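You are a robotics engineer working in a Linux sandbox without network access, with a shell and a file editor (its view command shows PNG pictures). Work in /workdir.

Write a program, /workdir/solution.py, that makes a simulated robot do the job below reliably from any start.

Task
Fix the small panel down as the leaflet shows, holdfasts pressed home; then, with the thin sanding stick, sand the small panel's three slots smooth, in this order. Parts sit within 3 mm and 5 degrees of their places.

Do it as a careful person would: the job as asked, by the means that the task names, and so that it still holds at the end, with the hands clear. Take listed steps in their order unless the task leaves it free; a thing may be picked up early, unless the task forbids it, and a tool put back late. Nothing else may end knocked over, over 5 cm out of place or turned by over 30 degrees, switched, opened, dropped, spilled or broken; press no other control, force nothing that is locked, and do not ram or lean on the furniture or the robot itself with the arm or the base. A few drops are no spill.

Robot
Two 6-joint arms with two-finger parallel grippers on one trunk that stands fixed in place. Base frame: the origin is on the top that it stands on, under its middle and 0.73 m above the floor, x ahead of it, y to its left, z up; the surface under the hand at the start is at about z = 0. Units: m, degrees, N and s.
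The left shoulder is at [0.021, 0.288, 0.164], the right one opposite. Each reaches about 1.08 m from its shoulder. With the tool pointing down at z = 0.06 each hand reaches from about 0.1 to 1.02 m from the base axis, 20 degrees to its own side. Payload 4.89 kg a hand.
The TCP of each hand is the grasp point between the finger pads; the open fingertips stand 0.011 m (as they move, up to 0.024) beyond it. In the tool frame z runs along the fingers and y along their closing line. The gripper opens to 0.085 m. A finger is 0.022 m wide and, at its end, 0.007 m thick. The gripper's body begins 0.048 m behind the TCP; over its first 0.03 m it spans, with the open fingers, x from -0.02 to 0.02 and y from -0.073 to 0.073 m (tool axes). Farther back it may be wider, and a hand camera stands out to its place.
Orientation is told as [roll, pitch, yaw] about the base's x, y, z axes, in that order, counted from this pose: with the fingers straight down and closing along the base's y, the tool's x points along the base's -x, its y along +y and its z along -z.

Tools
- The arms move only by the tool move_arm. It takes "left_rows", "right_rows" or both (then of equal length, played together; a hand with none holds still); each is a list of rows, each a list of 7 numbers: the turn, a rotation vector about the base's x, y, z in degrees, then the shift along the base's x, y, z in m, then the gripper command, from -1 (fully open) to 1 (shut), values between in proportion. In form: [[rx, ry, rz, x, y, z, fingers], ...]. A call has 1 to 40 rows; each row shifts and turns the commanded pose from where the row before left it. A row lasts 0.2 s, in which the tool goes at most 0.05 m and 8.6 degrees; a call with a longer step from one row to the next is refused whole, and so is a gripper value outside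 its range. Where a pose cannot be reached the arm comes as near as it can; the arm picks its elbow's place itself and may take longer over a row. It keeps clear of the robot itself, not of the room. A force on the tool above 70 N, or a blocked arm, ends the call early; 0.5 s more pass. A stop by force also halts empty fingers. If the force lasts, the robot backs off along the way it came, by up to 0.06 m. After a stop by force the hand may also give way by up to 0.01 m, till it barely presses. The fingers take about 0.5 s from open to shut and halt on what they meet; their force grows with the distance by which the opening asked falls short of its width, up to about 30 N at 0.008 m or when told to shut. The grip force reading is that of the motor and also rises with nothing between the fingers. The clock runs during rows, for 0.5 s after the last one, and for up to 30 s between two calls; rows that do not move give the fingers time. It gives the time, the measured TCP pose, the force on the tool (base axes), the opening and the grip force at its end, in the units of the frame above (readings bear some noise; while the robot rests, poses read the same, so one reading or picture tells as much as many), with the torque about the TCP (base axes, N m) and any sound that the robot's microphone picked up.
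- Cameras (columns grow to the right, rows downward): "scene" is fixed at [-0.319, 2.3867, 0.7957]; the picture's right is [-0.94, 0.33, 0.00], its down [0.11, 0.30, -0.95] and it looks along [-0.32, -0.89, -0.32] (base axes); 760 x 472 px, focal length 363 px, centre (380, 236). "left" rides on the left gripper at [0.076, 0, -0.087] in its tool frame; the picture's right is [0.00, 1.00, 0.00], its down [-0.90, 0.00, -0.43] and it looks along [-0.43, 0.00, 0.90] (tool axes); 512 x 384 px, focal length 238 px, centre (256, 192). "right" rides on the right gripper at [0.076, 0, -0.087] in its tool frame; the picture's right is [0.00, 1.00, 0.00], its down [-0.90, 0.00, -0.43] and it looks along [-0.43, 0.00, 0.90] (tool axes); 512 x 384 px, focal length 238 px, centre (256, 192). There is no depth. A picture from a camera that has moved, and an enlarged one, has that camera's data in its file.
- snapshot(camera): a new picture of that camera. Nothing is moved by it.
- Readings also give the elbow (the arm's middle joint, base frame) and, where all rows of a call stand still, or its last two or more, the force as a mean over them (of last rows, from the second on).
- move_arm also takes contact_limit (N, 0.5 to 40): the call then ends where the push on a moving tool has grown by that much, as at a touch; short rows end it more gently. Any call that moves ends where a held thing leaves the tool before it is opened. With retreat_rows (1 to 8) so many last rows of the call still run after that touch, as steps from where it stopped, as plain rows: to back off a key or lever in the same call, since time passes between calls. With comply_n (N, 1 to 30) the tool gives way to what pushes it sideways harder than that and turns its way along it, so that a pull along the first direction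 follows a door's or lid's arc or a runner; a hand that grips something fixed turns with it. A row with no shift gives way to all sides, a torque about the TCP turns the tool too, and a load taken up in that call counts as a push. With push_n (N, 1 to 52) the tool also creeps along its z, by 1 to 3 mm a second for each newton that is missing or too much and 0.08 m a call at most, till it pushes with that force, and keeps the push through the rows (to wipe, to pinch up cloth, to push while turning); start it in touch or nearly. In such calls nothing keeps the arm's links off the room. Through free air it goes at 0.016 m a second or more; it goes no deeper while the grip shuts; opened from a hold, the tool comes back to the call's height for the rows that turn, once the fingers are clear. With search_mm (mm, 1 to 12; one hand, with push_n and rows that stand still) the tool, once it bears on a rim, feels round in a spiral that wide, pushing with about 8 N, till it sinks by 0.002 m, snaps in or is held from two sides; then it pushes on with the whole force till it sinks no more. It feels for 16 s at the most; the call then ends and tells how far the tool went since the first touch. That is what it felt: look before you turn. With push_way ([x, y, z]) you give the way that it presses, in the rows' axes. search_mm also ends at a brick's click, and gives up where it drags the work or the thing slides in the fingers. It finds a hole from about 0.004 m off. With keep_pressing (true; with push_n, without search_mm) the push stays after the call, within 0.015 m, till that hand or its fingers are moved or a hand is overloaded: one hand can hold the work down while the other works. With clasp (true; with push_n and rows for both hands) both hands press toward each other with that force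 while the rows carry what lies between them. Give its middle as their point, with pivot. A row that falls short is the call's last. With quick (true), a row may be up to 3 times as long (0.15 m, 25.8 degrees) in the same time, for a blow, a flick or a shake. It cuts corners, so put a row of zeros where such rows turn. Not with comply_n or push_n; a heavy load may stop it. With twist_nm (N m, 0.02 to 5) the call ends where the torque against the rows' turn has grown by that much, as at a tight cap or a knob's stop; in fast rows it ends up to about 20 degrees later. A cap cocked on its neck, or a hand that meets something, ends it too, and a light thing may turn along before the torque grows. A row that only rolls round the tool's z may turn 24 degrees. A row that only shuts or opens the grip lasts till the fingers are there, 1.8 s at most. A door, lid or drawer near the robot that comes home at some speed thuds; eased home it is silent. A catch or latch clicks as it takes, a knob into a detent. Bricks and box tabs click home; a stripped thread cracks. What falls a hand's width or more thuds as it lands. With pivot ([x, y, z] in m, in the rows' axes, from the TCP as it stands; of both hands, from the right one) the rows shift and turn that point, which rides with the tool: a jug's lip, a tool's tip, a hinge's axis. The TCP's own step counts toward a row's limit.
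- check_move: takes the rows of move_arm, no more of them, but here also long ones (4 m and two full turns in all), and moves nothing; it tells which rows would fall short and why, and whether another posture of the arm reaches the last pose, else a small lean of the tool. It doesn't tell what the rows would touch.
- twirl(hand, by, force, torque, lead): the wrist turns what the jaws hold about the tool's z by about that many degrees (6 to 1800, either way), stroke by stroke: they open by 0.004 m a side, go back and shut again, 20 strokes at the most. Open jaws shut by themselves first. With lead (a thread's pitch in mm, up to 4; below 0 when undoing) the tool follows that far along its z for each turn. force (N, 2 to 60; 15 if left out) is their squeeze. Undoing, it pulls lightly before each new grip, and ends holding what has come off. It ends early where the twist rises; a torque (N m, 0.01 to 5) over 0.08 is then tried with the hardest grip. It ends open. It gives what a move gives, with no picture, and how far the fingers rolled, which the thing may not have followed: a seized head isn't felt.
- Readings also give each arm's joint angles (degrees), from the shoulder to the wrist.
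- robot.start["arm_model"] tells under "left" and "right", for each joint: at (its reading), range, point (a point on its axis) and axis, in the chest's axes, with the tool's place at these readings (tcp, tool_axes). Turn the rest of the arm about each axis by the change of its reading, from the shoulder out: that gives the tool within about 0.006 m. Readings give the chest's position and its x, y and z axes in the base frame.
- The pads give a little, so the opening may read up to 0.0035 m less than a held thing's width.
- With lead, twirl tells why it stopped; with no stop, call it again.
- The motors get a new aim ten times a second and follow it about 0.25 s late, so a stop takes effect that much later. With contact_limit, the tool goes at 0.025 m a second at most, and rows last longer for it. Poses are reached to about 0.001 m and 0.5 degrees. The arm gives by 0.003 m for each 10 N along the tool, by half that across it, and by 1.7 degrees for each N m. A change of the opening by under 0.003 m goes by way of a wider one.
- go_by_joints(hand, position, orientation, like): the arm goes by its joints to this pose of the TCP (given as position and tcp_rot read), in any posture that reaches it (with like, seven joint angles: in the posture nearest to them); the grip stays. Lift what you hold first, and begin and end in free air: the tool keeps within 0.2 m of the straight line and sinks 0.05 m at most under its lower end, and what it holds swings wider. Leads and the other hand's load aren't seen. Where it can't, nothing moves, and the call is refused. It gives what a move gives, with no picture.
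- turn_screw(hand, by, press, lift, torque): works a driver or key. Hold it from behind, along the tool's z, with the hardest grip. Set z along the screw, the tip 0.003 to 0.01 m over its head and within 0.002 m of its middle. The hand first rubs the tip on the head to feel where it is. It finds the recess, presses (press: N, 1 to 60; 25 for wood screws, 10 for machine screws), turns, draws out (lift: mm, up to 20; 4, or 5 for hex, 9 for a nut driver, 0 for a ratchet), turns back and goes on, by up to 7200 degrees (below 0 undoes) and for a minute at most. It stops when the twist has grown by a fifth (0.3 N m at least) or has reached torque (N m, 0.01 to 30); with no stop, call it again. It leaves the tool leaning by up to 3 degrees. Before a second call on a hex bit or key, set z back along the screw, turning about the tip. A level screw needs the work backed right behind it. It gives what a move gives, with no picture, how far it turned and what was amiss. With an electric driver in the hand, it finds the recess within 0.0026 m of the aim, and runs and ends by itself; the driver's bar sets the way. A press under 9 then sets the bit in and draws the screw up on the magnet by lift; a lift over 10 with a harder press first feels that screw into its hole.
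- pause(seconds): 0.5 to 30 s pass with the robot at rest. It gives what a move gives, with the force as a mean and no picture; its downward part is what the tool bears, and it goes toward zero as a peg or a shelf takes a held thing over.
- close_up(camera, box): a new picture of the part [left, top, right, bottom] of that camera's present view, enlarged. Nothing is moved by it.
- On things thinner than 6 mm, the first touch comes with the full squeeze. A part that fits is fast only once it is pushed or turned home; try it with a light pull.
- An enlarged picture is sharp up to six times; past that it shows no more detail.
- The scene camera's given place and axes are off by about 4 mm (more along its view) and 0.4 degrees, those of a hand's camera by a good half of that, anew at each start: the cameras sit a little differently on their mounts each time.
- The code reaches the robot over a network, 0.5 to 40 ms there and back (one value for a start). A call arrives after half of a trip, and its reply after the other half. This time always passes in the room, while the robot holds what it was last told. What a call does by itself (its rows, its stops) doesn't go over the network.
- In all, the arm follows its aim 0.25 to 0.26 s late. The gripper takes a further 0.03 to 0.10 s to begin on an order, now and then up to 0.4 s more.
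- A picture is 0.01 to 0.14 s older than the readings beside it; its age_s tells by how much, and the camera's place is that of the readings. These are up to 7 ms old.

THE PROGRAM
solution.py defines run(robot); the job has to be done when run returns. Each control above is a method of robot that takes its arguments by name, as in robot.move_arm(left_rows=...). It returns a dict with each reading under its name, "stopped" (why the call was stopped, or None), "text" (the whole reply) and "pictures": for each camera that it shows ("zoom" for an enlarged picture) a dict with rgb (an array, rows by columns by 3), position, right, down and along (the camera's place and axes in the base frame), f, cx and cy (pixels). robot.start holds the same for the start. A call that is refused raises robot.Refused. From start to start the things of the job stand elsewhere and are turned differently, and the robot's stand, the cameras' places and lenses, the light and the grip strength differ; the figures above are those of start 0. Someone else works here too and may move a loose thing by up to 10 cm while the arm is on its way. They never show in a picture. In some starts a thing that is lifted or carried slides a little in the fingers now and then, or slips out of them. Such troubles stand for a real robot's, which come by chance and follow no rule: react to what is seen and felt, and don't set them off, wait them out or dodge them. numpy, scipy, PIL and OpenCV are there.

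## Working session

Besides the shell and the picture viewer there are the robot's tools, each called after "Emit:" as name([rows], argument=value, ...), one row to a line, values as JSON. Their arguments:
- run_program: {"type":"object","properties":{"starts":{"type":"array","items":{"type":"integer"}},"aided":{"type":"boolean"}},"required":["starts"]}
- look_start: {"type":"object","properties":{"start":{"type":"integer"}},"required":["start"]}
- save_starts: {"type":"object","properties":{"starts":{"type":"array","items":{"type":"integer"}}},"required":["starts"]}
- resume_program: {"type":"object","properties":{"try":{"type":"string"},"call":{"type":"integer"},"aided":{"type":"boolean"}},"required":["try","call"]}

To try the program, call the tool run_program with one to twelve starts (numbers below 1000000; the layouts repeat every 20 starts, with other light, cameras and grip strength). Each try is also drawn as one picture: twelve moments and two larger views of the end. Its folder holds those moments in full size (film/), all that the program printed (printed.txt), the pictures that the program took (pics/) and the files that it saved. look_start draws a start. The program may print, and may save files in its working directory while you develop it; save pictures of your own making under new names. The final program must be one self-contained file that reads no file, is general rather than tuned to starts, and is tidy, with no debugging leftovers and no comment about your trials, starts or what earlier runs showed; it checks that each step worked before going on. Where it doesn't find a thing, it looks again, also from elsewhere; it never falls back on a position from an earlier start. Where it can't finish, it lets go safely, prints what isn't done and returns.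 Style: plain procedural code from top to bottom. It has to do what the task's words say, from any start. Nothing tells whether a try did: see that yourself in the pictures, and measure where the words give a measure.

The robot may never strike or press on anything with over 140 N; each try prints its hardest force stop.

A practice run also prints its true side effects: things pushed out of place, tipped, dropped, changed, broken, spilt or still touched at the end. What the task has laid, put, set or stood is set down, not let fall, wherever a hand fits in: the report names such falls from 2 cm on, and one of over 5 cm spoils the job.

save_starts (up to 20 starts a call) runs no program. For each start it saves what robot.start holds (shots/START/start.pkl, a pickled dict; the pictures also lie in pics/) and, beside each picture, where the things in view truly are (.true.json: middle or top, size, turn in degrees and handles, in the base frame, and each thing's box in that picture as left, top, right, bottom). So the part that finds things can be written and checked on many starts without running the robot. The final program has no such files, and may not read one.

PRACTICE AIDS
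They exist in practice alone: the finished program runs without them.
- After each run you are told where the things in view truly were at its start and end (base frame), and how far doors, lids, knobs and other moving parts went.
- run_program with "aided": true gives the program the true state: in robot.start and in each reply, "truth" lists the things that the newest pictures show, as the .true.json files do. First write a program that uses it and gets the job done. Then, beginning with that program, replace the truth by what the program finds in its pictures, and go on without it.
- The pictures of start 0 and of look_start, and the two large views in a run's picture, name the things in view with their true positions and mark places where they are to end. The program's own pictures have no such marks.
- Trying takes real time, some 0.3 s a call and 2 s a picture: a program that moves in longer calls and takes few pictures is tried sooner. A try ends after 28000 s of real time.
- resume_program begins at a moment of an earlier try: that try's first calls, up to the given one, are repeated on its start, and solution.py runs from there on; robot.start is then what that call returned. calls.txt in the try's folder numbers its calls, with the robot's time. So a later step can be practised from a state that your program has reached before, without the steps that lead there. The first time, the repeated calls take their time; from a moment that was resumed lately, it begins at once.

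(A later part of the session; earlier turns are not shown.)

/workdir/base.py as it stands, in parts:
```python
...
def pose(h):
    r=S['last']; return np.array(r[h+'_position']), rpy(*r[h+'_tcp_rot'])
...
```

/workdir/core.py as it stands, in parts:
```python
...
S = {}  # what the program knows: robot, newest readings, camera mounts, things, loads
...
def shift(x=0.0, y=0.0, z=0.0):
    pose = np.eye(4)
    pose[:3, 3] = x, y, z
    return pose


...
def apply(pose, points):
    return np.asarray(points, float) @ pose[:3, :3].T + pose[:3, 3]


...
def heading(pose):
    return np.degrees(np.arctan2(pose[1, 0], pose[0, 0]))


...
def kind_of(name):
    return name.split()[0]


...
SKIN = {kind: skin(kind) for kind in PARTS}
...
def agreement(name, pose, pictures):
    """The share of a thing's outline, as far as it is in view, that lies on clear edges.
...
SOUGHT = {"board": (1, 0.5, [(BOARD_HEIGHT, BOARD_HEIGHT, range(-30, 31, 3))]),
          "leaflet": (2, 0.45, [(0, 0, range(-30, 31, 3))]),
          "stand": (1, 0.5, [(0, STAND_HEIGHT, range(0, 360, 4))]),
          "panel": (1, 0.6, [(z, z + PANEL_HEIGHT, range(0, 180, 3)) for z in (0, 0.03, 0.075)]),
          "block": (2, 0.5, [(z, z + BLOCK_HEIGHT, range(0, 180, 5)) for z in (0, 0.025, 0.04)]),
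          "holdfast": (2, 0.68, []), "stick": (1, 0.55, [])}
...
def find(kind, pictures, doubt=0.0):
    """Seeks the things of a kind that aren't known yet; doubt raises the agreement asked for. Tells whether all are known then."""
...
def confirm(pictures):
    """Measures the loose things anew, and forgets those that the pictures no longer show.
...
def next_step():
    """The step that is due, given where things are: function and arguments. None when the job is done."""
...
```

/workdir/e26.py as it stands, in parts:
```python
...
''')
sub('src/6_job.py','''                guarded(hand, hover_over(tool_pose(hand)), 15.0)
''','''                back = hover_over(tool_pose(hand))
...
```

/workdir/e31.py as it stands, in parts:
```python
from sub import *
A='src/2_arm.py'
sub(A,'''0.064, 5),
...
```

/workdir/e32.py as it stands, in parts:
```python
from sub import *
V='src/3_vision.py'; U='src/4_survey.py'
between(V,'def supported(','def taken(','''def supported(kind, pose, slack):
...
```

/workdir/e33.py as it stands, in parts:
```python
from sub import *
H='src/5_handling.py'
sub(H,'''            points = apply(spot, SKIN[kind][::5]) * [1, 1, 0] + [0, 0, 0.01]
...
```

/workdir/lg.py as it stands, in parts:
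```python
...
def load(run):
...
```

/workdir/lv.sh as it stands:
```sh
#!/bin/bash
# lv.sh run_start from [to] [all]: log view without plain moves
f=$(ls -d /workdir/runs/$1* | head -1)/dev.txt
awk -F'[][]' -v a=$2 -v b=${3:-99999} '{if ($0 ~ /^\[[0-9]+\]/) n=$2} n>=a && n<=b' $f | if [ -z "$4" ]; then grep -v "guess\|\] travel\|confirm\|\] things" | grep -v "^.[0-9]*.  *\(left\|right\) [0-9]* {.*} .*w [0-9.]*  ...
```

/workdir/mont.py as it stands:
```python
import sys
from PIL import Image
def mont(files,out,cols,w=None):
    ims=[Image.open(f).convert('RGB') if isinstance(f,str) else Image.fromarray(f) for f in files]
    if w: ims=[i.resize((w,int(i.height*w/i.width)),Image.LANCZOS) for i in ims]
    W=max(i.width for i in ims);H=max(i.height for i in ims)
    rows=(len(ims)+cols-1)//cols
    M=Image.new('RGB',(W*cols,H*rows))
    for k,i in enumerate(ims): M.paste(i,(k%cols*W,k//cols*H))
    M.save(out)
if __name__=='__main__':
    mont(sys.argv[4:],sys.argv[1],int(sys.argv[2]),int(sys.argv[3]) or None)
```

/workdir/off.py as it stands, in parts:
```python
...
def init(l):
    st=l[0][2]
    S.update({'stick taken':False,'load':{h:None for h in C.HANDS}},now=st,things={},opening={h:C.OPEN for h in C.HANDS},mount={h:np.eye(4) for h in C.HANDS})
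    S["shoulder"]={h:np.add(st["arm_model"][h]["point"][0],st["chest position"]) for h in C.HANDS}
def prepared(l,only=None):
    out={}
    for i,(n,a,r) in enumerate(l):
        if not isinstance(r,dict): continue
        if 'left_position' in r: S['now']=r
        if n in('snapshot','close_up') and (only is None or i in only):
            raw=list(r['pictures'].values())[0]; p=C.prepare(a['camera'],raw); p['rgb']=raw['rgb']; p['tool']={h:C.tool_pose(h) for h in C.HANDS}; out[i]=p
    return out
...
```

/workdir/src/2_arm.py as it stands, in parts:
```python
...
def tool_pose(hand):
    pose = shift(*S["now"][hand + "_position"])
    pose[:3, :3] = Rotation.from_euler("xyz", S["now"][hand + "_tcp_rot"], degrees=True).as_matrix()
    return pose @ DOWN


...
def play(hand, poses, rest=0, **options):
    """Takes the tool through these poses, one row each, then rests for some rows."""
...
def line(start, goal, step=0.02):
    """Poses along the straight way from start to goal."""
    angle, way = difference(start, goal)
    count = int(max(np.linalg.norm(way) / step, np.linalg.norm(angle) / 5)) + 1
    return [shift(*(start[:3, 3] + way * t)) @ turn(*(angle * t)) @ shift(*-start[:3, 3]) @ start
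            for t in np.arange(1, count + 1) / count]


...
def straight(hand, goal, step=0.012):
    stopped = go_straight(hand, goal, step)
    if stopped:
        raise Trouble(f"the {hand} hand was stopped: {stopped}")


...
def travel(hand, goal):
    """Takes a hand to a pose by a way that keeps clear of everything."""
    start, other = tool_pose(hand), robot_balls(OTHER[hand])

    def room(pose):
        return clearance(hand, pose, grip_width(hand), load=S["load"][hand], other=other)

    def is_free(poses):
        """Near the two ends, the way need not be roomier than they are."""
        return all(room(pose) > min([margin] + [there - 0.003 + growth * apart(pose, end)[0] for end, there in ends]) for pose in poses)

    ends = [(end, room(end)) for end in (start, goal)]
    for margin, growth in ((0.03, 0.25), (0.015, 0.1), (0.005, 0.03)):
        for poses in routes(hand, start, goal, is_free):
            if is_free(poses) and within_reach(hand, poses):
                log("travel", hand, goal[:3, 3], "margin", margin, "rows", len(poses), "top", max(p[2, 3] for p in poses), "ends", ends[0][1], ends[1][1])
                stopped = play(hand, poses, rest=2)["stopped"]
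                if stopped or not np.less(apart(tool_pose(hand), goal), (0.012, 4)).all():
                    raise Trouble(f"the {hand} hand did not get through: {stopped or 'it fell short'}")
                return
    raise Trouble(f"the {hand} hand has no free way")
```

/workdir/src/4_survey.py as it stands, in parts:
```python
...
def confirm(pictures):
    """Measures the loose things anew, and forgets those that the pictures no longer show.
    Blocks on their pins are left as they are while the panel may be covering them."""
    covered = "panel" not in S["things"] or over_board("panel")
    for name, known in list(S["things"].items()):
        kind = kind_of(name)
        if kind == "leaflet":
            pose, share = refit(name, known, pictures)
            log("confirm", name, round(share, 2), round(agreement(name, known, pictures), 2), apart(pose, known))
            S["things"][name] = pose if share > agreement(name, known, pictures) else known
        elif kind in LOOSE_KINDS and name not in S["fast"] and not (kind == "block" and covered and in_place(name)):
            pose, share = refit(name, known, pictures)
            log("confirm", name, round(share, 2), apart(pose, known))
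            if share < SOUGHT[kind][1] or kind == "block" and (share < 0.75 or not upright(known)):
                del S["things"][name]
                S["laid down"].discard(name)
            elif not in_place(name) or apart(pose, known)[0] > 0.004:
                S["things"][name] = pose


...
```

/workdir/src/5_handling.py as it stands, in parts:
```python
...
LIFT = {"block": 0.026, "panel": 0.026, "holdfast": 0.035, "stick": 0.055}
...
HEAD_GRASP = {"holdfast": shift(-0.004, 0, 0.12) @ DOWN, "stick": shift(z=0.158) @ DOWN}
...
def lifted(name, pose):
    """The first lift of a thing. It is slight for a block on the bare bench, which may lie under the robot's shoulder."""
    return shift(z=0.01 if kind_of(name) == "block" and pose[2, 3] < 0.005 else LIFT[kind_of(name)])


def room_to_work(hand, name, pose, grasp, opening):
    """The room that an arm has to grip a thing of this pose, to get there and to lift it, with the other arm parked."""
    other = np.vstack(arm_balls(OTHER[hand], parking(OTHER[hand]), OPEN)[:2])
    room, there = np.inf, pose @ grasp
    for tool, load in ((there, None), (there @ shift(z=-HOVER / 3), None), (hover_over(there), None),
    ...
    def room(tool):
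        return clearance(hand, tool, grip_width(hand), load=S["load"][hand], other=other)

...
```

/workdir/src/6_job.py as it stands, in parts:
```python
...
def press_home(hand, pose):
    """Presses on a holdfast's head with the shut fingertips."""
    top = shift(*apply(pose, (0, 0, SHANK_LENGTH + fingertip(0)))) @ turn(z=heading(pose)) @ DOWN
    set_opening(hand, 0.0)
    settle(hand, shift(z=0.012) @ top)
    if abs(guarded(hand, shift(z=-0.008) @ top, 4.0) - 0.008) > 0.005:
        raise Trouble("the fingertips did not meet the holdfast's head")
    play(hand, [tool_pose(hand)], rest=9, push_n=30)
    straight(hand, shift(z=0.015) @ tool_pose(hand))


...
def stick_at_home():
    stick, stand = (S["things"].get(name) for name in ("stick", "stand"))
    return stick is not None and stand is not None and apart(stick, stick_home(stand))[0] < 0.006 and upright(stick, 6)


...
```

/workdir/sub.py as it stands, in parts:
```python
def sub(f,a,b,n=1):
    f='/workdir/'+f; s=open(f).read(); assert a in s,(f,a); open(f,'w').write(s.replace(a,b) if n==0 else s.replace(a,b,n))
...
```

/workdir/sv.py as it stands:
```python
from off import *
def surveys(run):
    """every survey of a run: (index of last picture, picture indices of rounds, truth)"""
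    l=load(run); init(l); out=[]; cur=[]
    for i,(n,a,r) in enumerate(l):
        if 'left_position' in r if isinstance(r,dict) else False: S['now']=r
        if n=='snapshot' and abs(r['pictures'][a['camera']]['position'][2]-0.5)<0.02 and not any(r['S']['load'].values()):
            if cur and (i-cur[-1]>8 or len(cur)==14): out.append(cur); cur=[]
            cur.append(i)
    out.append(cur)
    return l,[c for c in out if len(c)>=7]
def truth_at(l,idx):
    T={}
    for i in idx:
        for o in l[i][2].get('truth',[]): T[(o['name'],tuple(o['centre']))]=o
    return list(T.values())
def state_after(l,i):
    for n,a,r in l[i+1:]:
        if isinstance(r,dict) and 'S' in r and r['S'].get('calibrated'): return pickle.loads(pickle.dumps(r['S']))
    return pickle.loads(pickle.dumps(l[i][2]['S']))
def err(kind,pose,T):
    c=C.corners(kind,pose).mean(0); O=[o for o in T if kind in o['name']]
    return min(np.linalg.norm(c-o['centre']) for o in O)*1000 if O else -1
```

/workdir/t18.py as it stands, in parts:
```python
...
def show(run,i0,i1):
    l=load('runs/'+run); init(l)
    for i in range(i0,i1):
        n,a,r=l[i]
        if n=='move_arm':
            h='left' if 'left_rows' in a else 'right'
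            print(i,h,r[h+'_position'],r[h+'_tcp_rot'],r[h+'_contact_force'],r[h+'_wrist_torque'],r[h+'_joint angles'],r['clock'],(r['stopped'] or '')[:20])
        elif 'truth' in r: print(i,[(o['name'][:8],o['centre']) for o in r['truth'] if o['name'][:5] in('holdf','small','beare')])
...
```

```bash
cd /workdir && for f in runs/02[5-8]*/dev.txt; do grep -H -A3 "'push_n': 30" $f | grep -B2 -A1 "70 N\|above\|overload\|stopped in" | cut -c1-400; done | head -60; grep -h -B3 -A3 "'push_n': 30" runs/028_start30/dev.txt | cut -c1-300 | head -40
```

```text
runs/027_start40/dev.txt:[347]     left 10 {'push_n': 30} [0.4121 0.1951 0.1523] F [-8.1  2.5 29.2] w 0.0 
runs/027_start40/dev.txt-[349]     left 4 {} [0.4124 0.195  0.1524] F [ 0.6 -0.5  1.5] w 0.0 ['stops so far: 1, the hardest at 70 N', 'stopped in row 2 (left hand): the force on the tool passed its limit at 70 N (the readings are from after the stop); the commanded pose is now the measured one']
runs/027_start40/dev.txt-[349] TROUBLE the left hand was stopped: stopped in row 2 (left hand): the force on the tool passed its limit at 70 N (the readings are from after the stop); the commanded pose is now the measured one
runs/027_start40/dev.txt-[350]     left 4 {} [0.4124 0.195  0.1524] F [ 0.5  0.1 -0.7] w 0.0249 ['stops so far: 1, the hardest at 70 N']
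--
runs/027_start40/dev.txt:[399]     left 10 {'push_n': 30} [0.4157 0.1949 0.1521] F [-11.6   3.4  30. ] w 0.0001 ['stops so far: 1, the hardest at 70 N']
runs/027_start40/dev.txt-[401]     left 4 {} [0.4174 0.1942 0.1553] F [0.4 0.2 0.5] w 0.0001 ['stops so far: 1, the hardest at 70 N']
runs/027_start40/dev.txt-[402]     left 4 {} [0.4174 0.1942 0.1553] F [0.5 0.4 0.6] w 0.0358 ['stops so far: 1, the hardest at 70 N']
runs/027_start40/dev.txt-[404]     left 9 {'contact_limit': 6.0} [0.4112 0.1962 0.1249] F [-0.4  1.1 -0.4] w 0.0358 ['stops so far: 1, the hardest at 70 N']
--
runs/027_start40/dev.txt:[493]     right 10 {'push_n': 30} [ 0.417  -0.0028  0.1521] F [-6.1 -4.2 30.4] w 0.0001 ['stops so far: 1, the hardest at 70 N']
runs/027_start40/dev.txt-[495]     right 4 {} [ 0.4165 -0.0022  0.1553] F [-0.1  0.8  0.1] w 0.0001 ['stops so far: 1, the hardest at 70 N']
runs/027_start40/dev.txt-[496]     right 4 {} [ 0.4165 -0.0022  0.1553] F [-0.2 -0.2  0.4] w 0.0363 ['stops so far: 1, the hardest at 70 N']
runs/027_start40/dev.txt-[498]     right 9 {'contact_limit': 6.0} [ 0.4149 -0.0036  0.125 ] F [-0.3 -0.4 -0.4] w 0.0363 ['stops so far: 1, the hardest at 70 N']
runs/028_start34/dev.txt:[554]     right 10 {'push_n': 30} [ 0.414  -0.0021  0.1523] F [-6.2 -5.1 30.8] w 0.0001 
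runs/028_start34/dev.txt-[556]     right 4 {} [ 0.4141 -0.0021  0.1524] F [-0.4 -0.4  2.3] w 0.0001 ['stops so far: 1, the hardest at 70 N', 'stopped in row 2 (right hand): the force on the tool passed its limit at 70 N (the readings are from after the stop); the commanded pose is now the measured one']
runs/028_start34/dev.txt-[556] TROUBLE the right hand was stopped: stopped in row 2 (right hand): the force on the tool passed its limit at 70 N (the readings are from after the stop); the commanded pose is now the measured one
runs/028_start34/dev.txt-[557]     left 4 {} [0.4169 0.1935 0.1454] F [0.2 0.1 1. ] w 0.085 ['stops so far: 1, the hardest at 70 N']
--
runs/028_start34/dev.txt:[604]     right 10 {'push_n': 30} [ 0.4188 -0.0005  0.1522] F [-5.8 -4.7 28.6] w 0.0 ['stops so far: 1, the hardest at 70 N']
runs/028_start34/dev.txt-[606]     right 4 {} [ 0.4189 -0.0016  0.1553] F [ 0.2 -0.2 -0.5] w 0.0 ['stops so far: 1, the hardest at 70 N']
runs/028_start34/dev.txt-[607]     right 4 {} [ 0.4188 -0.0015  0.1553] F [-0.3 -0.6  0.5] w 0.0361 ['stops so far: 1, the hardest at 70 N']
runs/028_start34/dev.txt-[609]     right 9 {'contact_limit': 6.0} [ 0.4131 -0.0025  0.1244] F [ 0.  -0.9 -0.5] w 0.0361 ['stops so far: 1, the hardest at 70 N']
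--
runs/028_start34/dev.txt:[727]     left 10 {'push_n': 30} [0.4174 0.1956 0.152 ] F [-8.3  1.9 32.2] w 0.0 ['stops so far: 1, the hardest at 70 N']
runs/028_start34/dev.txt-[729]     left 4 {} [0.4173 0.1958 0.1563] F [-0.4  0.1  0.6] w 0.0 ['stops so far: 1, the hardest at 70 N']
runs/028_start34/dev.txt-[730]     left 4 {} [0.4173 0.1958 0.1563] F [1.  0.3 0.4] w 0.0359 ['stops so far: 1, the hardest at 70 N']
runs/028_start34/dev.txt-[732]     left 9 {'contact_limit': 6.0} [0.4129 0.1959 0.1245] F [ 0.5  0.5 -0.4] w 0.0359 ['stops so far: 1, the hardest at 70 N']
[507]     left 5 {} [0.4191 0.1949 0.1634] F [0.1 0.1 0. ] w 0.0 
[508]     left 3 {} [0.417  0.1952 0.1634] F [-0.1  0.9  0.3] w 0.0 
[510]     left 6 {'contact_limit': 4.0} [0.4164 0.1957 0.1524] F [-0.6  0.4  0.9] w 0.0 ["stopped in row 4 (left hand): the force on the tool changed by as much as was asked; the commanded pose now lies on the row's line, as far along as the tool got"]
[511]     left 10 {'push_n': 30} [0.4164 0.1956 0.1523] F [-7.3  6.2 31.8] w 0.0 
[513]     left 4 {} [0.4156 0.1956 0.1558] F [0.2 0.6 0.1] w 0.0 
[514]     left 4 {} [0.4157 0.1956 0.1557] F [-0.1  0.4  0.2] w 0.0361 
[516]     left 9 {'contact_limit': 6.0} [0.4145 0.1944 0.1247] F [0.  0.1 0. ] w 0.0361 
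--
[603]     left 3 {} [ 0.4161 -0.0022  0.1628] F [-0.7  0.4  0.2] w 0.0 
[604]     left 3 {} [ 0.4174 -0.0014  0.1617] F [-0.5  0.3 -1.1] w 0.0 
[606]     left 6 {'contact_limit': 4.0} [ 0.4162 -0.0015  0.1523] F [-0.5  0.2  1.5] w 0.0 ["stopped in row 4 (left hand): the force on the tool changed by as much as was asked; the commanded pose now lies on the row's line, as far along as the tool got"]
[607]     left 10 {'push_n': 30} [ 0.4162 -0.0016  0.1522] F [-6.2  4.8 28.3] w 0.0 
[609]     left 4 {} [ 0.4169 -0.0009  0.153 ] F [ 0.6 -0.5 -0.3] w 0.0 
[610]     left 4 {} [ 0.4169 -0.0009  0.153 ] F [-0.6 -0.1  0. ] w 0.0358 
[612]     left 8 {'contact_limit': 6.0} [ 0.4128 -0.001   0.125 ] F [-1.  -0.1  0.1] w 0.0358 
```

```bash
cd /workdir && cat > e35.py <<'EOF'
from sub import *
sub('src/6_job.py','''    play(hand, [tool_pose(hand)], rest=9, push_n=30)
    straight(hand, shift(z=0.015) @ tool_pose(hand))
''','''    play(hand, [tool_pose(hand)], rest=9, push_n=30)
    play(hand, line(tool_pose(hand), shift(z=0.023) @ tool_pose(hand), 0.012), rest=2)  # at once, as the arm is still under strain
''')
sub('src/5_handling.py','''    """The first lift of a thing. It is slight for a block on the bare bench, which may lie under the robot's shoulder."""
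    return shift(z=0.01 if kind_of(name) == "block" and pose[2, 3] < 0.005 else LIFT[kind_of(name)])
''','''    """The first lift of a thing. It is slight for a block on the bare bench, which may lie under the robot's shoulder.
    A block or panel that leans is lifted till its low end is above where its high end was."""
    kind = kind_of(name)
    if kind == "block" and pose[2, 3] < 0.005:
        return shift(z=0.01)
    lean = np.ptp(apply(pose, SKIN[kind])[:, 2]) - np.ptp(SKIN[kind][:, 2])
    return shift(z=LIFT[kind] + max(lean, 0) * (kind not in HEAD_GRASP))
''')
sub('src/2_arm.py','''    """Takes a hand to a pose by a way that keeps clear of everything."""''','''    """Takes a hand to a pose by a way that keeps clear of everything, slowly where there is little room."""''')
sub('src/2_arm.py','''                stopped = play(hand, poses, rest=2)["stopped"]
                if stopped or not np.less''','''                steps = [line(a, b, 0.009) if min(room(a), room(b)) < 0.015 else [b] for a, b in zip([start] + poses, poses)]
                stopped = play(hand, sum(steps, []), rest=2)["stopped"]
                if stopped or not np.less''')
sub('src/4_survey.py','''    """Measures the loose things anew, and forgets those that the pictures no longer show.
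    Blocks on their pins are left as they are while the panel may be covering them."""''','''    """Measures the loose things anew, and forgets those that the pictures no longer show. Blocks on their pins are
    left as they are while the panel may be covering them, and so is a covered stand in which the stick is seen."""''')
sub('src/4_survey.py','''            if share < SOUGHT[kind][1] or kind == "block" and''','''            if share < SOUGHT[kind][1] and kind == "stand" and stick_at_home() and agreement("stick", S["things"]["stick"], pictures) > 0.6:
                continue
            if share < SOUGHT[kind][1] or kind == "block" and''')
EOF
python3 e35.py && ./build.sh dev/keep.py dev/rec.py; cat t47.py; cat dev/rec.py; ./lv.sh 028_start56 0 | grep -n "TROUBLE\|DROP\|STEP" | head -30
```

```text
# t47.py run a b : holdfast search with pictures of calls a..b
import os; os.environ['OMP_NUM_THREADS']='1'
from sv import *
import sys, cv2
from mont import mont
C.log=lambda *a:None
run,a,b=sys.argv[1],int(sys.argv[2]),int(sys.argv[3])
l=load('runs/'+run); init(l); idx=[i for i in range(a,b+1) if l[i][0] in('snapshot','close_up')]
S.update(pickle.loads(pickle.dumps(l[idx[-1]][2]['S']))); P=list(prepared(l[:b+1],set(idx)).values()); T=truth_at(l,idx)
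print(idx,[(n,p[:3,3].round(3),round(C.heading(p))) for n,p in S['things'].items()])
H=[o for o in T if 'holdf' in o['name']]; print(H)
V=C.streak_volume('holdfast',P)
im=(np.clip(V[::-1,::-1,0],0,1)*255).astype(np.uint8); im2=(np.clip(V[::-1,::-1].max(2),0,1)*255).astype(np.uint8)
top=cv2.cvtColor(np.hstack([im,im2]),cv2.COLOR_GRAY2RGB)
ims=[]
for p in P:
    u,v=C.project(p,H[-1]['centre']).astype(int)
    if 0<u<512 and 0<v<384:
        q=p['rgb'].copy(); q[p['free']<0.99]//=2
        ims.append(cv2.resize(np.pad(q,((300,300),(300,300),(0,0)))[v+300-66:v+300+66,u+300-88:u+300+88],(289,217),interpolation=cv2.INTER_CUBIC))
ims=(ims+[0*ims[0]]*8)[:8]
cv2.imwrite('v/a.png',np.vstack([cv2.resize(top,(1156,300)),np.hstack(ims[:4]),np.hstack(ims[4:])])[...,::-1])
for g in C.search_space('holdfast',P,*C.STREAKS['holdfast'][0]):
    if err('holdfast',g,T)<50:
        p,sh=C.refit('holdfast',g,P); print('  guess err %d -> %d share %.2f taken %d sup %d'%(err('holdfast',g,T),err('holdfast',p,T),sh,C.taken('holdfast',p,0.004),C.supported('holdfast',p,0.01)),C.corners('holdfast',p).mean(0),p[2,:3],g[2,:3])


import pickle as _pk, time as _time, traceback as _tb
class _Rec:
    def __init__(s, robot):
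        s.r = robot; s.start = robot.start; s.Refused = robot.Refused; s.f = open('log.pkl', 'wb'); s.n = 0
        s.put('start', {}, robot.start)
    def put(s, name, a, r):
        r = dict(r) if isinstance(r, dict) else r
        if isinstance(r, dict) and r.get('pictures'):
            r['pictures'] = {k: dict(v, rgb=cv2.imencode('.png', v['rgb'])[1]) for k, v in r['pictures'].items()}
        if name in ('snapshot', 'close_up') and isinstance(r, dict): r['S'] = {k: v for k, v in S.items() if k not in ('robot', 'now')}
        _pk.dump((name, a, r), s.f); s.f.flush()
    def __getattr__(s, name):
        def f(**a):
            s.n += 1
            try: r = getattr(s.r, name)(**a)
            except s.r.Refused as e:
                s.put(name, a, 'REFUSED ' + str(e)); raise
            s.put(name, a, r); return r
        return f
_logf = []
def log(*a):
    if not _logf: _logf.append(open('dev.txt', 'w'))
    np.set_printoptions(precision=4, suppress=True, linewidth=200)
    print('[%s]' % getattr(S.get('robot'), 'n', ''), *a, file=_logf[0], flush=True)
_run = run
def run(robot):
    try: _run(_Rec(robot))
    except Exception:
        log(_tb.format_exc()); print('CRASH', _tb.format_exc()[-300:])
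4:[49] STEP 'set_part', 'block',
11:[72] TROUBLE the right hand did not get through: stopped in row 9 right hand: the held thing left the tool
12:[103] STEP 'turn_up', ['block'],
18:[125] DROP block [ 0.2368 -0.1829 0.0837]
19:[128] TROUBLE the right hand did not get through: DROPPED
20:[159] STEP 'turn_up', ['block'],
27:[179] TROUBLE the right hand did not get through: stopped in row 10 right hand: the held thing left the tool
28:[210] STEP 'turn_up', ['block'],
37:[258] STEP 'set_part', 'block',
43:[277] DROP block [ 0.3524 -0.2524 0.2355]
44:[279] TROUBLE the right hand did not get through: DROPPED
45:[345] TROUBLE not found: stand
46:[409] TROUBLE not found: stand
47:[473] TROUBLE not found: stand
48:[537] TROUBLE not found: stand
49:[601] TROUBLE not found: stand
50:[665] TROUBLE not found: stand
51:[729] TROUBLE not found: stand
```

```bash
cd /workdir && cat > t50.py <<'EOF'
# t50.py run first last : replay confirm + find on the survey pictures of calls first..last (state from the first picture)
import os; os.environ['OMP_NUM_THREADS']='1'
from sv import *
import sys
np.set_printoptions(precision=3,suppress=True,linewidth=200)
C.log=(lambda *a:print(*a)) if '-v' in sys.argv else (lambda *a:None)
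run,a,b=sys.argv[1],int(sys.argv[2]),int(sys.argv[3])
l=load('runs/'+run); init(l); idx=[i for i in range(a,b+1) if l[i][0] in('snapshot','close_up')]
S.update(pickle.loads(pickle.dumps(l[idx[0]][2]['S']))); P=list(prepared(l[:b+1],set(idx)).values()); T=truth_at(l,idx)
print(idx)
for n,doubt in ((7,0.08),(11,0.05),(18,0)):
    if n>len(P): break
    C.confirm(P[:n])
    ok=[C.find(k,P[:n],doubt) for k in C.LOOSE_KINDS]
    print(n,ok,[(k,p[:3,3].round(3),round(C.heading(p)),round(err(C.kind_of(k),p,T))) for k,p in S['things'].items() if C.kind_of(k) in C.LOOSE_KINDS])
    if all(ok): break
for o in T: print(o['name'],o.get('centre'),o.get('turn'))
if all(ok): print(C.next_step())
EOF
python3 t50.py 028_start56 280 345 -v | cut -c1-400
```

```text
[286, 289, 292, 297, 300, 303, 306, 309, 312, 317, 320, 325, 328, 331, 336, 339, 342, 345]
confirm leaflet 0.9 0.89 (np.float64(0.00027364919859548483), np.float64(0.004210377428181809))
confirm leaflet 2 0.73 0.73 (np.float64(0.00035635282188491797), np.float64(0.010996553673243828))
confirm stand 0.29 (np.float64(0.010824111493940514), np.float64(9.014076412842204))
confirm panel 0.9 (np.float64(0.00035937229994803337), np.float64(0.043455117233642364))
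confirm holdfast 0.94 (np.float64(0.0003265330454300571), np.float64(0.21847054974322527))
confirm holdfast 2 0.92 (np.float64(0.00015043019463148176), np.float64(0.038074453399360074))
confirm stick 0.83 (np.float64(0.0012449133375503087), np.float64(0.6006039373051659))
confirm block 2 0.8 (np.float64(0.00033911896892062463), np.float64(0.004711869594710686))
  guess block 0.09 True [0.277 0.418 0.03 ]
  guess block 0.8 True [ 0.281 -0.349  0.032]
  guess block 0.8 True [ 0.281 -0.349  0.032]
  guess block 0.72 False [ 0.352 -0.256  0.083]
  guess block 0.72 True [ 0.352 -0.256  0.083]
7 [True, True, True, True, True] [('stand', array([ 0.394, -0.246,  0.   ]), -88, 0), ('panel', array([0.333, 0.408, 0.   ]), 15, 1), ('holdfast', array([ 0.453, -0.369,  0.007]), 92, 1), ('holdfast 2', array([0.413, 0.057, 0.007]), 53, 1), ('stick', array([ 0.403, -0.171,  0.009]), 2, 1), ('block 2', array([ 0.281, -0.349,  0.   ]), -73, 0), ('block', array([ 0.352, -0.256,  0.051]), 2, 1)]
bearer block [0.352, -0.256, 0.082] None
bearer block [0.281, -0.349, 0.032] None
small panel [0.333, 0.407, 0.01] None
holdfast [0.448, 0.001, 0.009] None
holdfast [0.515, -0.389, 0.009] None
thin sanding stick [0.403, -0.171, 0.108] None
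tool stand [0.394, -0.246, 0.025] None
leaflet [0.622, 0.075, 0.133] None
leaflet [0.594, -0.775, 0.133] None
grasp ('holdfast', 'right', array([-0., -0., -1.]), array([-0.003,  0.021,  0.072]), 0.034) 0.0187
grasp ('holdfast 2', 'left', array([-0.,  0., -1.]), array([-0.003,  0.021,  0.072]), 0.034) 0.0185
(<function set_part at 0x7fac6de627a0>, 'block')
```

```bash
cd /workdir && ./lv.sh 028_start45 280 520 | head -70; grep -n "things" runs/028_start45/dev.txt | sed 's/array//g;s/np.float64//g;s/[()]//g;s/  */ /g' | cut -c1-700 | sed -n 3,8p
```

```text
[281] check holdfast 2 0.97 [ 0.4827, 0.0338, -0.31 ], [-0. , 0.0006, -0.0002]
[281] seated [ 0.2691, 0.4065, -0.1855], [0.0004, 0.0005, 0.0004]
[281] STEP 'set_holdfast', 
[281] grasp 'holdfast', 'right', [-0.1725, -0.02 , -0.9848], [-0.0063, 0.0206, 0.072 ], 0.034 -0.0017
[289] check holdfast 0.97 [-0.001 , 0. , -0.2094], [0.0002, 0.0003, 0. ]
[296] right 22 {'contact_limit': 4.0} [ 0.5484 -0.3018 0.0266] F [ 1. -0.4 1.2] w 0.0344 ["stopped in row 20 right hand: contact's line, as far along as the tool got"]
[298] before closing 0.92
[299] way [0., 0., 0.], [0., 0., 0.]
[301] meeting [ 0.28 -0.2304 0.0847] [0. 0.4226 0.9063] [-1. 0. -0.]
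[303] DROP holdfast [ 0.3377 -0.2615 0.0765]
[306] TROUBLE the right hand did not get through: DROPPED
[337] STEP 'set_holdfast', 
[337] grasp 'holdfast', 'right', [ 0.4117, -0.0953, -0.9063], [0.0103, 0.0319, 0.072 ], 0.009 -0.0592
[343] check holdfast 0.74 [-0.0009, 0.0008, 0.0667], [0.0006, 0.0012, 0. ]
[350] right 22 {'contact_limit': 4.0} [ 0.3687 -0.1268 0.0334] F [-0.2 0.5 0.9] w 0.008 ["stopped in row 21 right hand: contact's line, as far along as the tool got"]
[355] before closing 0.74
[355] way [0., 0., 0.], [-0.04, 0. , 0. ]
[359] grasp 'holdfast', 'right', [ 0.0587, 0.2529, -0.9657], [-0.0044, 0.0352, 0.0657], 0.009 -0.0363
[365] check holdfast 0.14 [-0.0386, 0.1029, 16.6565], [0.0343, 0.0004, 0.0119]
[365] TROUBLE the holdfast is not where it was
[396] STEP 'set_holdfast', 
[396] grasp 'holdfast', 'left', [ 0.412 , -0.0941, -0.9063], [0.0103, 0.0319, 0.072 ], 0.009 -0.0597
[404] check holdfast 0.9 [-0.0005, 0.0005, 0.2068], [0.0005, 0.0002, 0. ]
[416] before closing 0.48
[416] way [0., 0., 0.], [-0.04, 0. , 0. ]
[417] left 13 {'push_n': 5, 'push_way': [0, 0, -1]} [ 0.3716 -0.1275 0.0321] F [0.6 0.1 1.4] w 0.0096 ['stopped in row 5 left hand: the held thing left the tool']
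[420] grasp 'holdfast', 'right', [ 0.4559, 0.166 , -0.8744], [0.0111, 0.0337, 0.0657], 0.009 -0.0601
[428] check holdfast 0.85 [-0.9246, 8.5833, -1.8536], [-0.0016, 0.0012, 0.0014]
[436] right 22 {'contact_limit': 4.0} [ 0.3748 -0.1317 0.0364] F [-0.1 -0.6 -0.6] w 0.0096 ["stopped in row 21 right hand: contact's line, as far along as the tool got"]
[441] before closing 0.56
[441] way [0., 0., 0.], [-0.04, 0. , 0. ]
[445] grasp 'holdfast', 'right', [ 0.1114, 0.4441, -0.889 ], [0.0006, 0.0237, 0.0598], 0.034 -0.0012
[451] check holdfast 0.1 [ 1.0574, -8.8141, 5.9533], [ 0.0116, -0.0028, -0. ]
[451] TROUBLE the holdfast is not where it was
[482] STEP 'set_holdfast', 
[482] grasp 'holdfast', 'left', [ 0.2476, 0.4597, -0.8529], [0.0012, 0.0237, 0.0598], 0.024 -0.0209
[490] check holdfast 0.83 [0.0002, 0.0004, 0.0313], [0.0001, 0. , 0. ]
[497] left 22 {'contact_limit': 4.0} [ 0.3591 -0.1437 0.0288] F [-0.1 0.1 0.9] w 0.024 ["stopped in row 20 left hand: contact's line, as far along as the tool got"]
[499] before closing 0.87
[500] way [0., 0., 0.], [0., 0., 0.]
[502] meeting [0.35 0.3552 0.1537] [ 0. -0.766 0.6428] [1. 0. 0.]
[509] in hand holdfast 0.95 [-0.0878, 0.0223, 0.0901], [ 0. , 0.0002, -0.0001]
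397:[337] things ['board', [0.3344, 0.0973, 0.025 ], -0.0, 0, 'leaflet', [0.6288, 0.0592, 0. ], 4.5, 0, 'leaflet 2', [ 0.6438, -0.726 , 0. ], 0.2, 0, 'stand', [ 0.4456, -0.2245, 0. ], -89.3, 0, 'stick', [ 0.4565, -0.1512, 0.0085], -2.2, 1, 'block', [0.3145, 0.2057, 0.025 ], 0.1, 0, 'block 2', [ 0.3149, -0.0117, 0.025 ], 179.9, 0, 'panel', [0.3129, 0.0975, 0.075 ], -0.1, 0, 'holdfast 2', [ 0.4166, -0.0013, 0.0044], -0.2, 0, 'holdfast', [ 0.3661, -0.2012, 0.0065], 167.0, 90]
471:[396] things ['board', [0.3344, 0.0973, 0.025 ], -0.0, 0, 'leaflet', [0.6286, 0.0593, 0. ], 4.5, 0, 'leaflet 2', [ 0.6437, -0.7263, 0. ], 0.2, 0, 'stand', [ 0.4457, -0.2244, 0. ], -89.4, 0, 'stick', [ 0.4567, -0.1512, 0.0083], -2.1, 1, 'block', [0.3145, 0.2057, 0.025 ], 0.1, 0, 'block 2', [ 0.3149, -0.0117, 0.025 ], 179.9, 0, 'panel', [0.3129, 0.0975, 0.075 ], -0.1, 0, 'holdfast 2', [ 0.4166, -0.0013, 0.0044], -0.2, 0, 'holdfast', [ 0.3664, -0.2013, 0.0065], 167.1, 90]
570:[482] things ['board', [0.3344, 0.0973, 0.025 ], -0.0, 0, 'leaflet', [0.6286, 0.0593, 0. ], 4.5, 0, 'leaflet 2', [ 0.6437, -0.7263, 0. ], 0.2, 0, 'stand', [ 0.4457, -0.2243, 0. ], -89.3, 0, 'stick', [ 0.4568, -0.1509, 0.0085], -1.3, 1, 'block', [0.3145, 0.2057, 0.025 ], 0.1, 0, 'block 2', [ 0.3149, -0.0117, 0.025 ], 179.9, 0, 'panel', [0.3129, 0.0975, 0.075 ], -0.1, 0, 'holdfast 2', [ 0.4166, -0.0013, 0.0044], -0.2, 0, 'holdfast', [ 0.3512, -0.2024, 0.0065], 168.4, 90]
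765:[692] things ['board', [0.3344, 0.0973, 0.025 ], -0.0, 0, 'leaflet', [0.6286, 0.0593, 0. ], 4.5, 0, 'leaflet 2', [ 0.6437, -0.727 , 0. ], 0.2, 0, 'stand', [ 0.4455, -0.2244, 0. ], -89.3, 0, 'block', [0.3145, 0.2057, 0.025 ], 0.1, 0, 'block 2', [ 0.3149, -0.0117, 0.025 ], 179.9, 0, 'panel', [0.3129, 0.0975, 0.075 ], -0.1, 0, 'holdfast 2', [ 0.4166, -0.0013, 0.0044], -0.2, 0, 'holdfast', [0.4171, 0.196 , 0.0047], -0.2, 0, 'stick', [ 0.3127, -0.3181, 0.009 ], 125.1, 90]
835:[747] things ['board', [0.3344, 0.0973, 0.025 ], -0.0, 0, 'leaflet', [0.6285, 0.0595, 0. ], 4.5, 0, 'leaflet 2', [ 0.6437, -0.727 , 0. ], 0.2, 0, 'stand', [ 0.4456, -0.2242, 0. ], -89.3, 0, 'block', [0.3145, 0.2057, 0.025 ], 0.1, 0, 'block 2', [ 0.3149, -0.0117, 0.025 ], 179.9, 0, 'panel', [0.3129, 0.0975, 0.075 ], -0.1, 0, 'holdfast 2', [ 0.4166, -0.0013, 0.0044], -0.2, 0, 'holdfast', [0.4171, 0.196 , 0.0047], -0.2, 0, 'stick', [ 0.2201, -0.3688, 0.0075], 93.0, 90]
```

```bash
cd /workdir && ./lv.sh 028_start51 380 1000 | head -90
```

```text
[381] check panel 0.8 [-0.0647, -0.1825, 0.1023], [-0.0002, -0.0001, 0.0005]
[391] before closing 0.8
[395] in hand panel 0.74 [0.0446, 0.1916, 0.0994], [ 0.0006, -0.0008, -0.0001]
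[395] lay down [0.44 0.28 0. ]
[397] DROP panel [ 0.4436 -0.015 0.1114]
[400] TROUBLE the left hand did not get through: DROPPED
[468] TROUBLE not found: holdfast
[532] TROUBLE not found: holdfast
[596] TROUBLE not found: holdfast
[660] TROUBLE not found: holdfast
[685] grasp 'holdfast 2', 'right', [-0., -0., -1.], [-0.0026, 0.0213, 0.072 ], 0.034 0.0187
[685] grasp 'holdfast', 'right', [-0.3496, 0.3239, -0.8791], [ 0.0205, -0.0118, 0.0892], 0.034 -0.0343
[685] grasp 'holdfast', 'right', [-0.3496, 0.3239, -0.8791], [ 0.0205, -0.0118, 0.0892], 0.034 -0.0343
[685] STEP 'set_part', 'panel',
[685] grasp 'panel', 'left', [-0.4202, 0.1117, -0.9005], [ 0. , -0.033 , 0.0251], 0.054 0.0184
[685] grasp 'panel', 'left', [-0.4202, 0.1117, -0.9005], [ 0. , -0.033 , 0.0251], 0.054 0.0184
[690] check panel 0.82 [ 0.0348, -0.2334, 0.0976], [-0.0002, -0.0004, 0. ]
[700] before closing 0.79
[704] in hand panel 0.72 [-0.2107, 0.2664, 0.0715], [ 0.0001, -0.0005, 0.0002]
[707] in hand panel 0.75 [-0.1344, 0.0314, 0.0055], [-0.0003, -0. , 0.0001]
[714] left 10 {'contact_limit': 10.0} [ 0.3141 -0.1367 0.1011] F [ 1. 0.3 -3.1] w 0.0443 ["stopped in row 8 left hand: contact's line, as far along as the tool got"]
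[714] lowered [ 0.2419, -0.0705, 0.0217], [-0.0008, -0.0008, 0.0015]
[715] pushed [ 0.3418, 0.0294, -0.079 ], [-0.0008, -0.0009, 0.0014]
[720] check panel 0.83 [-0.0018, 0.0021, 0.1865], [-0.0015, -0.0005, 0. ]
[720] STEP 'set_holdfast', 
[720] grasp 'holdfast 2', 'right', [-0., -0., -1.], [-0.0026, 0.0213, 0.072 ], 0.034 0.0187
[728] check holdfast 2 0.93 [0.0005, 0.0001, 0.0349], [0.0004, 0.0007, 0. ]
[735] right 22 {'contact_limit': 4.0} [ 0.3428 -0.3634 0.0231] F [-0.2 0.8 0.8] w 0.0345 ["stopped in row 22 right hand: contact's line, as far along as the tool got"]
[737] before closing 0.8
[738] way [0., 0., 0.], [0., 0., 0.]
[740] meeting [0.35 0.1448 0.1037] [0. 0.766 0.6428] [-1. 0. -0.]
[746] in hand holdfast 2 0.78 [-0.6233, 0.5141, 0.2219], [-0.0006, -0.0006, 0.0013]
[764] in hand holdfast 2 0.89 [-0.2574, -1.2092, -1.0201], [-0.0008, 0.0004, -0.0004]
[770] watch right 0.3, -90, 55
[775] in hand holdfast 2 0.96 [-0.1515, 0.1559, 1.6909], [-0.001 , -0.0003, -0.0009]
[781] in hand holdfast 2 0.95 [-0.0131, -0.1823, 0.2599], [ 0.0005, 0.0001, -0.0001]
[787] left 10 {'contact_limit': 4.0} [ 0.4138 -0.0041 0.1258] F [ 4.6 -1.8 -3. ] w 0.0138 ['heard: snap', "stopped in row 8 left hand: contact's line, as far along as the tool got"]
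[787] lowered [ 0.1991, 0.368 , -0.1055], [ 0.0002, -0.0002, 0.0004]
[792] check holdfast 2 0.96 [-0.216 , -0.0173, -0.4293], [ 0.0004, -0.0011, 0.0006]
[800] left 7 {'contact_limit': 4.0} [ 0.417 -0.0046 0.1525] F [-0.7 0.9 2.3] w 0.0 ["stopped in row 5 left hand: contact's line, as far along as the tool got"]
[809] left 4 {'contact_limit': 6.0} [ 0.4137 -0.0039 0.1248] F [-0.4 0.8 0.5] w 0.014 ["stopped in row 2 left hand: contact's line, as far along as the tool got"]
[814] check holdfast 2 0.98 [0.1299, 0.0543, 0.0139], [-0. , 0.0004, -0. ]
[814] seated [-0.0863, 0.0375, -0.4153], [ 0.0003, -0.0006, 0.0006]
[814] STEP 'set_holdfast', 
[814] grasp 'holdfast', 'right', [-0.3496, 0.3239, -0.8791], [ 0.0205, -0.0118, 0.0892], 0.034 -0.0343
[822] check holdfast 0.15 [-0.762 , 1.7362, 4.1223], [-0.0077, 0.0005, -0.0013]
[822] TROUBLE the holdfast is not where it was
[853] STEP 'set_holdfast', 
[853] grasp 'holdfast', 'right', [-0.3527, 0.3821, -0.8542], [ 0.0205, -0.012 , 0.0992], 0.034 -0.0383
[859] check holdfast 0.26 [9.4722, 2.7956, 0.9752], [-0.0019, -0.0026, 0.0192]
[859] TROUBLE the holdfast is not where it was
[890] STEP 'set_holdfast', 
[890] grasp 'holdfast', 'right', [-0.3529, 0.3779, -0.8559], [ 0.0208, -0.0114, 0.0842], 0.034 -0.0265
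[896] check holdfast 0.42 [10.5292, 8.2392, 0.2564], [-0.0019, -0.0092, 0.0191]
[896] TROUBLE the holdfast is not where it was
[927] STEP 'set_holdfast', 
[927] grasp 'holdfast', 'right', [-0.1567, -0.206 , -0.9659], [-0.0029, 0.0233, 0.0783], 0.034 0.0136
[933] check holdfast 0.91 [0.0004, 0.0004, 0.0314], [-0.0002, 0.0003, 0. ]
[940] right 22 {'contact_limit': 4.0} [ 0.5133 -0.103 0.0253] F [0.6 0.6 1.4] w 0.0343 ["stopped in row 21 right hand: contact's line, as far along as the tool got"]
[942] before closing 0.67
[943] way [0., 0., 0.], [0., 0., 0.]
[945] meeting [0.42 0.1696 0.0847] [0. 0.4226 0.9063] [-0.866 0.4532 -0.2113]
[951] in hand holdfast 0.96 [-0.246 , 0.4096, 0.1214], [-0.0011, 0.0001, 0.0003]
[966] in hand holdfast 0.95 [ 0.6592, -0.651 , -1.0759], [-0.0001, 0.0016, -0.0006]
[972] watch right 0.3, -90, 55
[977] in hand holdfast 0.94 [-0.1304, 0.1388, 0.1004], [-0.0005, -0.0003, -0.0007]
[983] in hand holdfast 0.94 [ 0.1163, -0.0705, -0.4255], [ 0.0001, -0.0002, 0.0004]
[989] left 10 {'contact_limit': 4.0} [ 0.4132 -0.2021 0.1256] F [ 1.3 -1.7 -3.7] w 0.014 ['heard: snap', "stopped in row 7 left hand: contact's line, as far along as the tool got"]
[989] lowered [ 0.1027, -0.2403, -0.1516], [ 0.001 , -0.0003, 0.0008]
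[994] check holdfast 0.96 [-0.0533, -0.0132, 0.0033], [ 0.0005, -0.0005, 0.0006]
```

```bash
cd /workdir && python3 t47.py 028_start51 401 468 | cut -c1-600; python3 t50.py 028_start51 401 468 | cut -c1-700
```

```text
[409, 412, 415, 420, 423, 426, 429, 432, 435, 440, 443, 448, 451, 454, 459, 462, 465, 468] [('board', array([ 0.335, -0.103,  0.025]), 0), ('leaflet', array([ 0.68 , -0.077,  0.   ]), 0), ('leaflet 2', array([ 0.645, -0.928,  0.   ]), 0), ('stand', array([ 0.503, -0.405,  0.   ]), -91), ('stick', array([ 0.514, -0.33 ,  0.008]), -5), ('block 2', array([0.315, 0.006, 0.025]), 0), ('block', array([ 0.315, -0.211,  0.025]), -180), ('holdfast 2', array([ 0.281, -0.4  ,  0.007]), 120), ('panel', array([ 0.459, -0.029,  0.045]), 155)]
[{'name': 'holdfast', 'centre': [0.522, -0.129, 0.009], 'size': [0.02, 0.06, 0.123], 'yaw': -37.0, 'tilt': 90, 'foot_top_z': [-0.004, 0.022]}, {'name': 'holdfast', 'centre': [0.346, -0.389, 0.009], 'size': [0.02, 0.06, 0.123], 'yaw': -60.0, 'tilt': 90, 'foot_top_z': [-0.004, 0.022]}]
  guess err 36 -> 35 share 0.43 taken 0 sup 0 [ 0.5341 -0.0959  0.0097] [ 0.922   0.3843 -0.0469] [0.8649 0.4994 0.0501]
  guess err 49 -> 50 share 0.44 taken 0 sup 1 [ 0.5285 -0.1123  0.0559] [-0.1781  0.5462 -0.8185] [-0.2068  0.5682 -0.7964]
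  guess err 34 -> 29 share 0.55 taken 0 sup 0 [ 0.522  -0.0998  0.0069] [ 0.9801 -0.0679  0.1865] [0.9378 0.     0.3471]
  guess err 44 -> 43 share 0.38 taken 0 sup 1 [ 0.5194 -0.1077  0.0464] [-0.9466  0.0245 -0.3215] [-0.9236 -0.1629 -0.3471]
[409, 412, 415, 420, 423, 426, 429, 432, 435, 440, 443, 448, 451, 454, 459, 462, 465, 468]
7 [True, True, True, False, True] [('stand', array([ 0.503, -0.404,  0.   ]), -91, 1), ('stick', array([ 0.515, -0.331,  0.008]), -1, 1), ('block 2', array([0.315, 0.006, 0.025]), 0, 0), ('block', array([ 0.315, -0.211,  0.025]), -180, 1), ('holdfast 2', array([ 0.281, -0.4  ,  0.007]), 120, 1), ('panel', array([ 0.459, -0.029,  0.045]), 155, 1)]
11 [True, True, True, False, True] [('stand', array([ 0.503, -0.405,  0.   ]), -91, 1), ('stick', array([ 0.514, -0.33 ,  0.008]), -5, 2), ('block 2', array([0.315, 0.006, 0.025]), 0, 0), ('block', array([ 0.315, -0.211,  0.025]), -180, 1), ('holdfast 2', array([ 0.281, -0.4  ,  0.007]), 120, 1), ('panel', array([ 0.459, -0.029,  0.045]), 155, 1)]
18 [True, True, True, False, True] [('stand', array([ 0.503, -0.405,  0.   ]), -91, 1), ('stick', array([ 0.515, -0.33 ,  0.008]), -5, 1), ('block 2', array([0.315, 0.006, 0.025]), 0, 0), ('block', array([ 0.315, -0.211,  0.025]), -180, 1), ('holdfast 2', array([ 0.281, -0.4  ,  0.007]), 120, 1), ('panel', array([ 0.459, -0.029,  0.045]), 155, 1)]
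bearer block [0.315, -0.212, 0.057] None
bearer block [0.315, 0.006, 0.057] None
small panel [0.463, -0.03, 0.053] None
holdfast [0.522, -0.129, 0.009] None
holdfast [0.346, -0.389, 0.009] None
thin sanding stick [0.517, -0.33, 0.108] None
tool stand [0.504, -0.405, 0.025] None
bobbin [0.437, 0.635, 0.01] None
bobbin [0.348, 0.635, 0.01] None
leaflet [0.679, -0.078, 0.133] None
bobbin [0.259, 0.635, 0.01] None
bobbin [0.17, 0.635, 0.01] None
slat [0.348, 0.704, 0.01] None
slat [0.2, 0.704, 0.01] None
```

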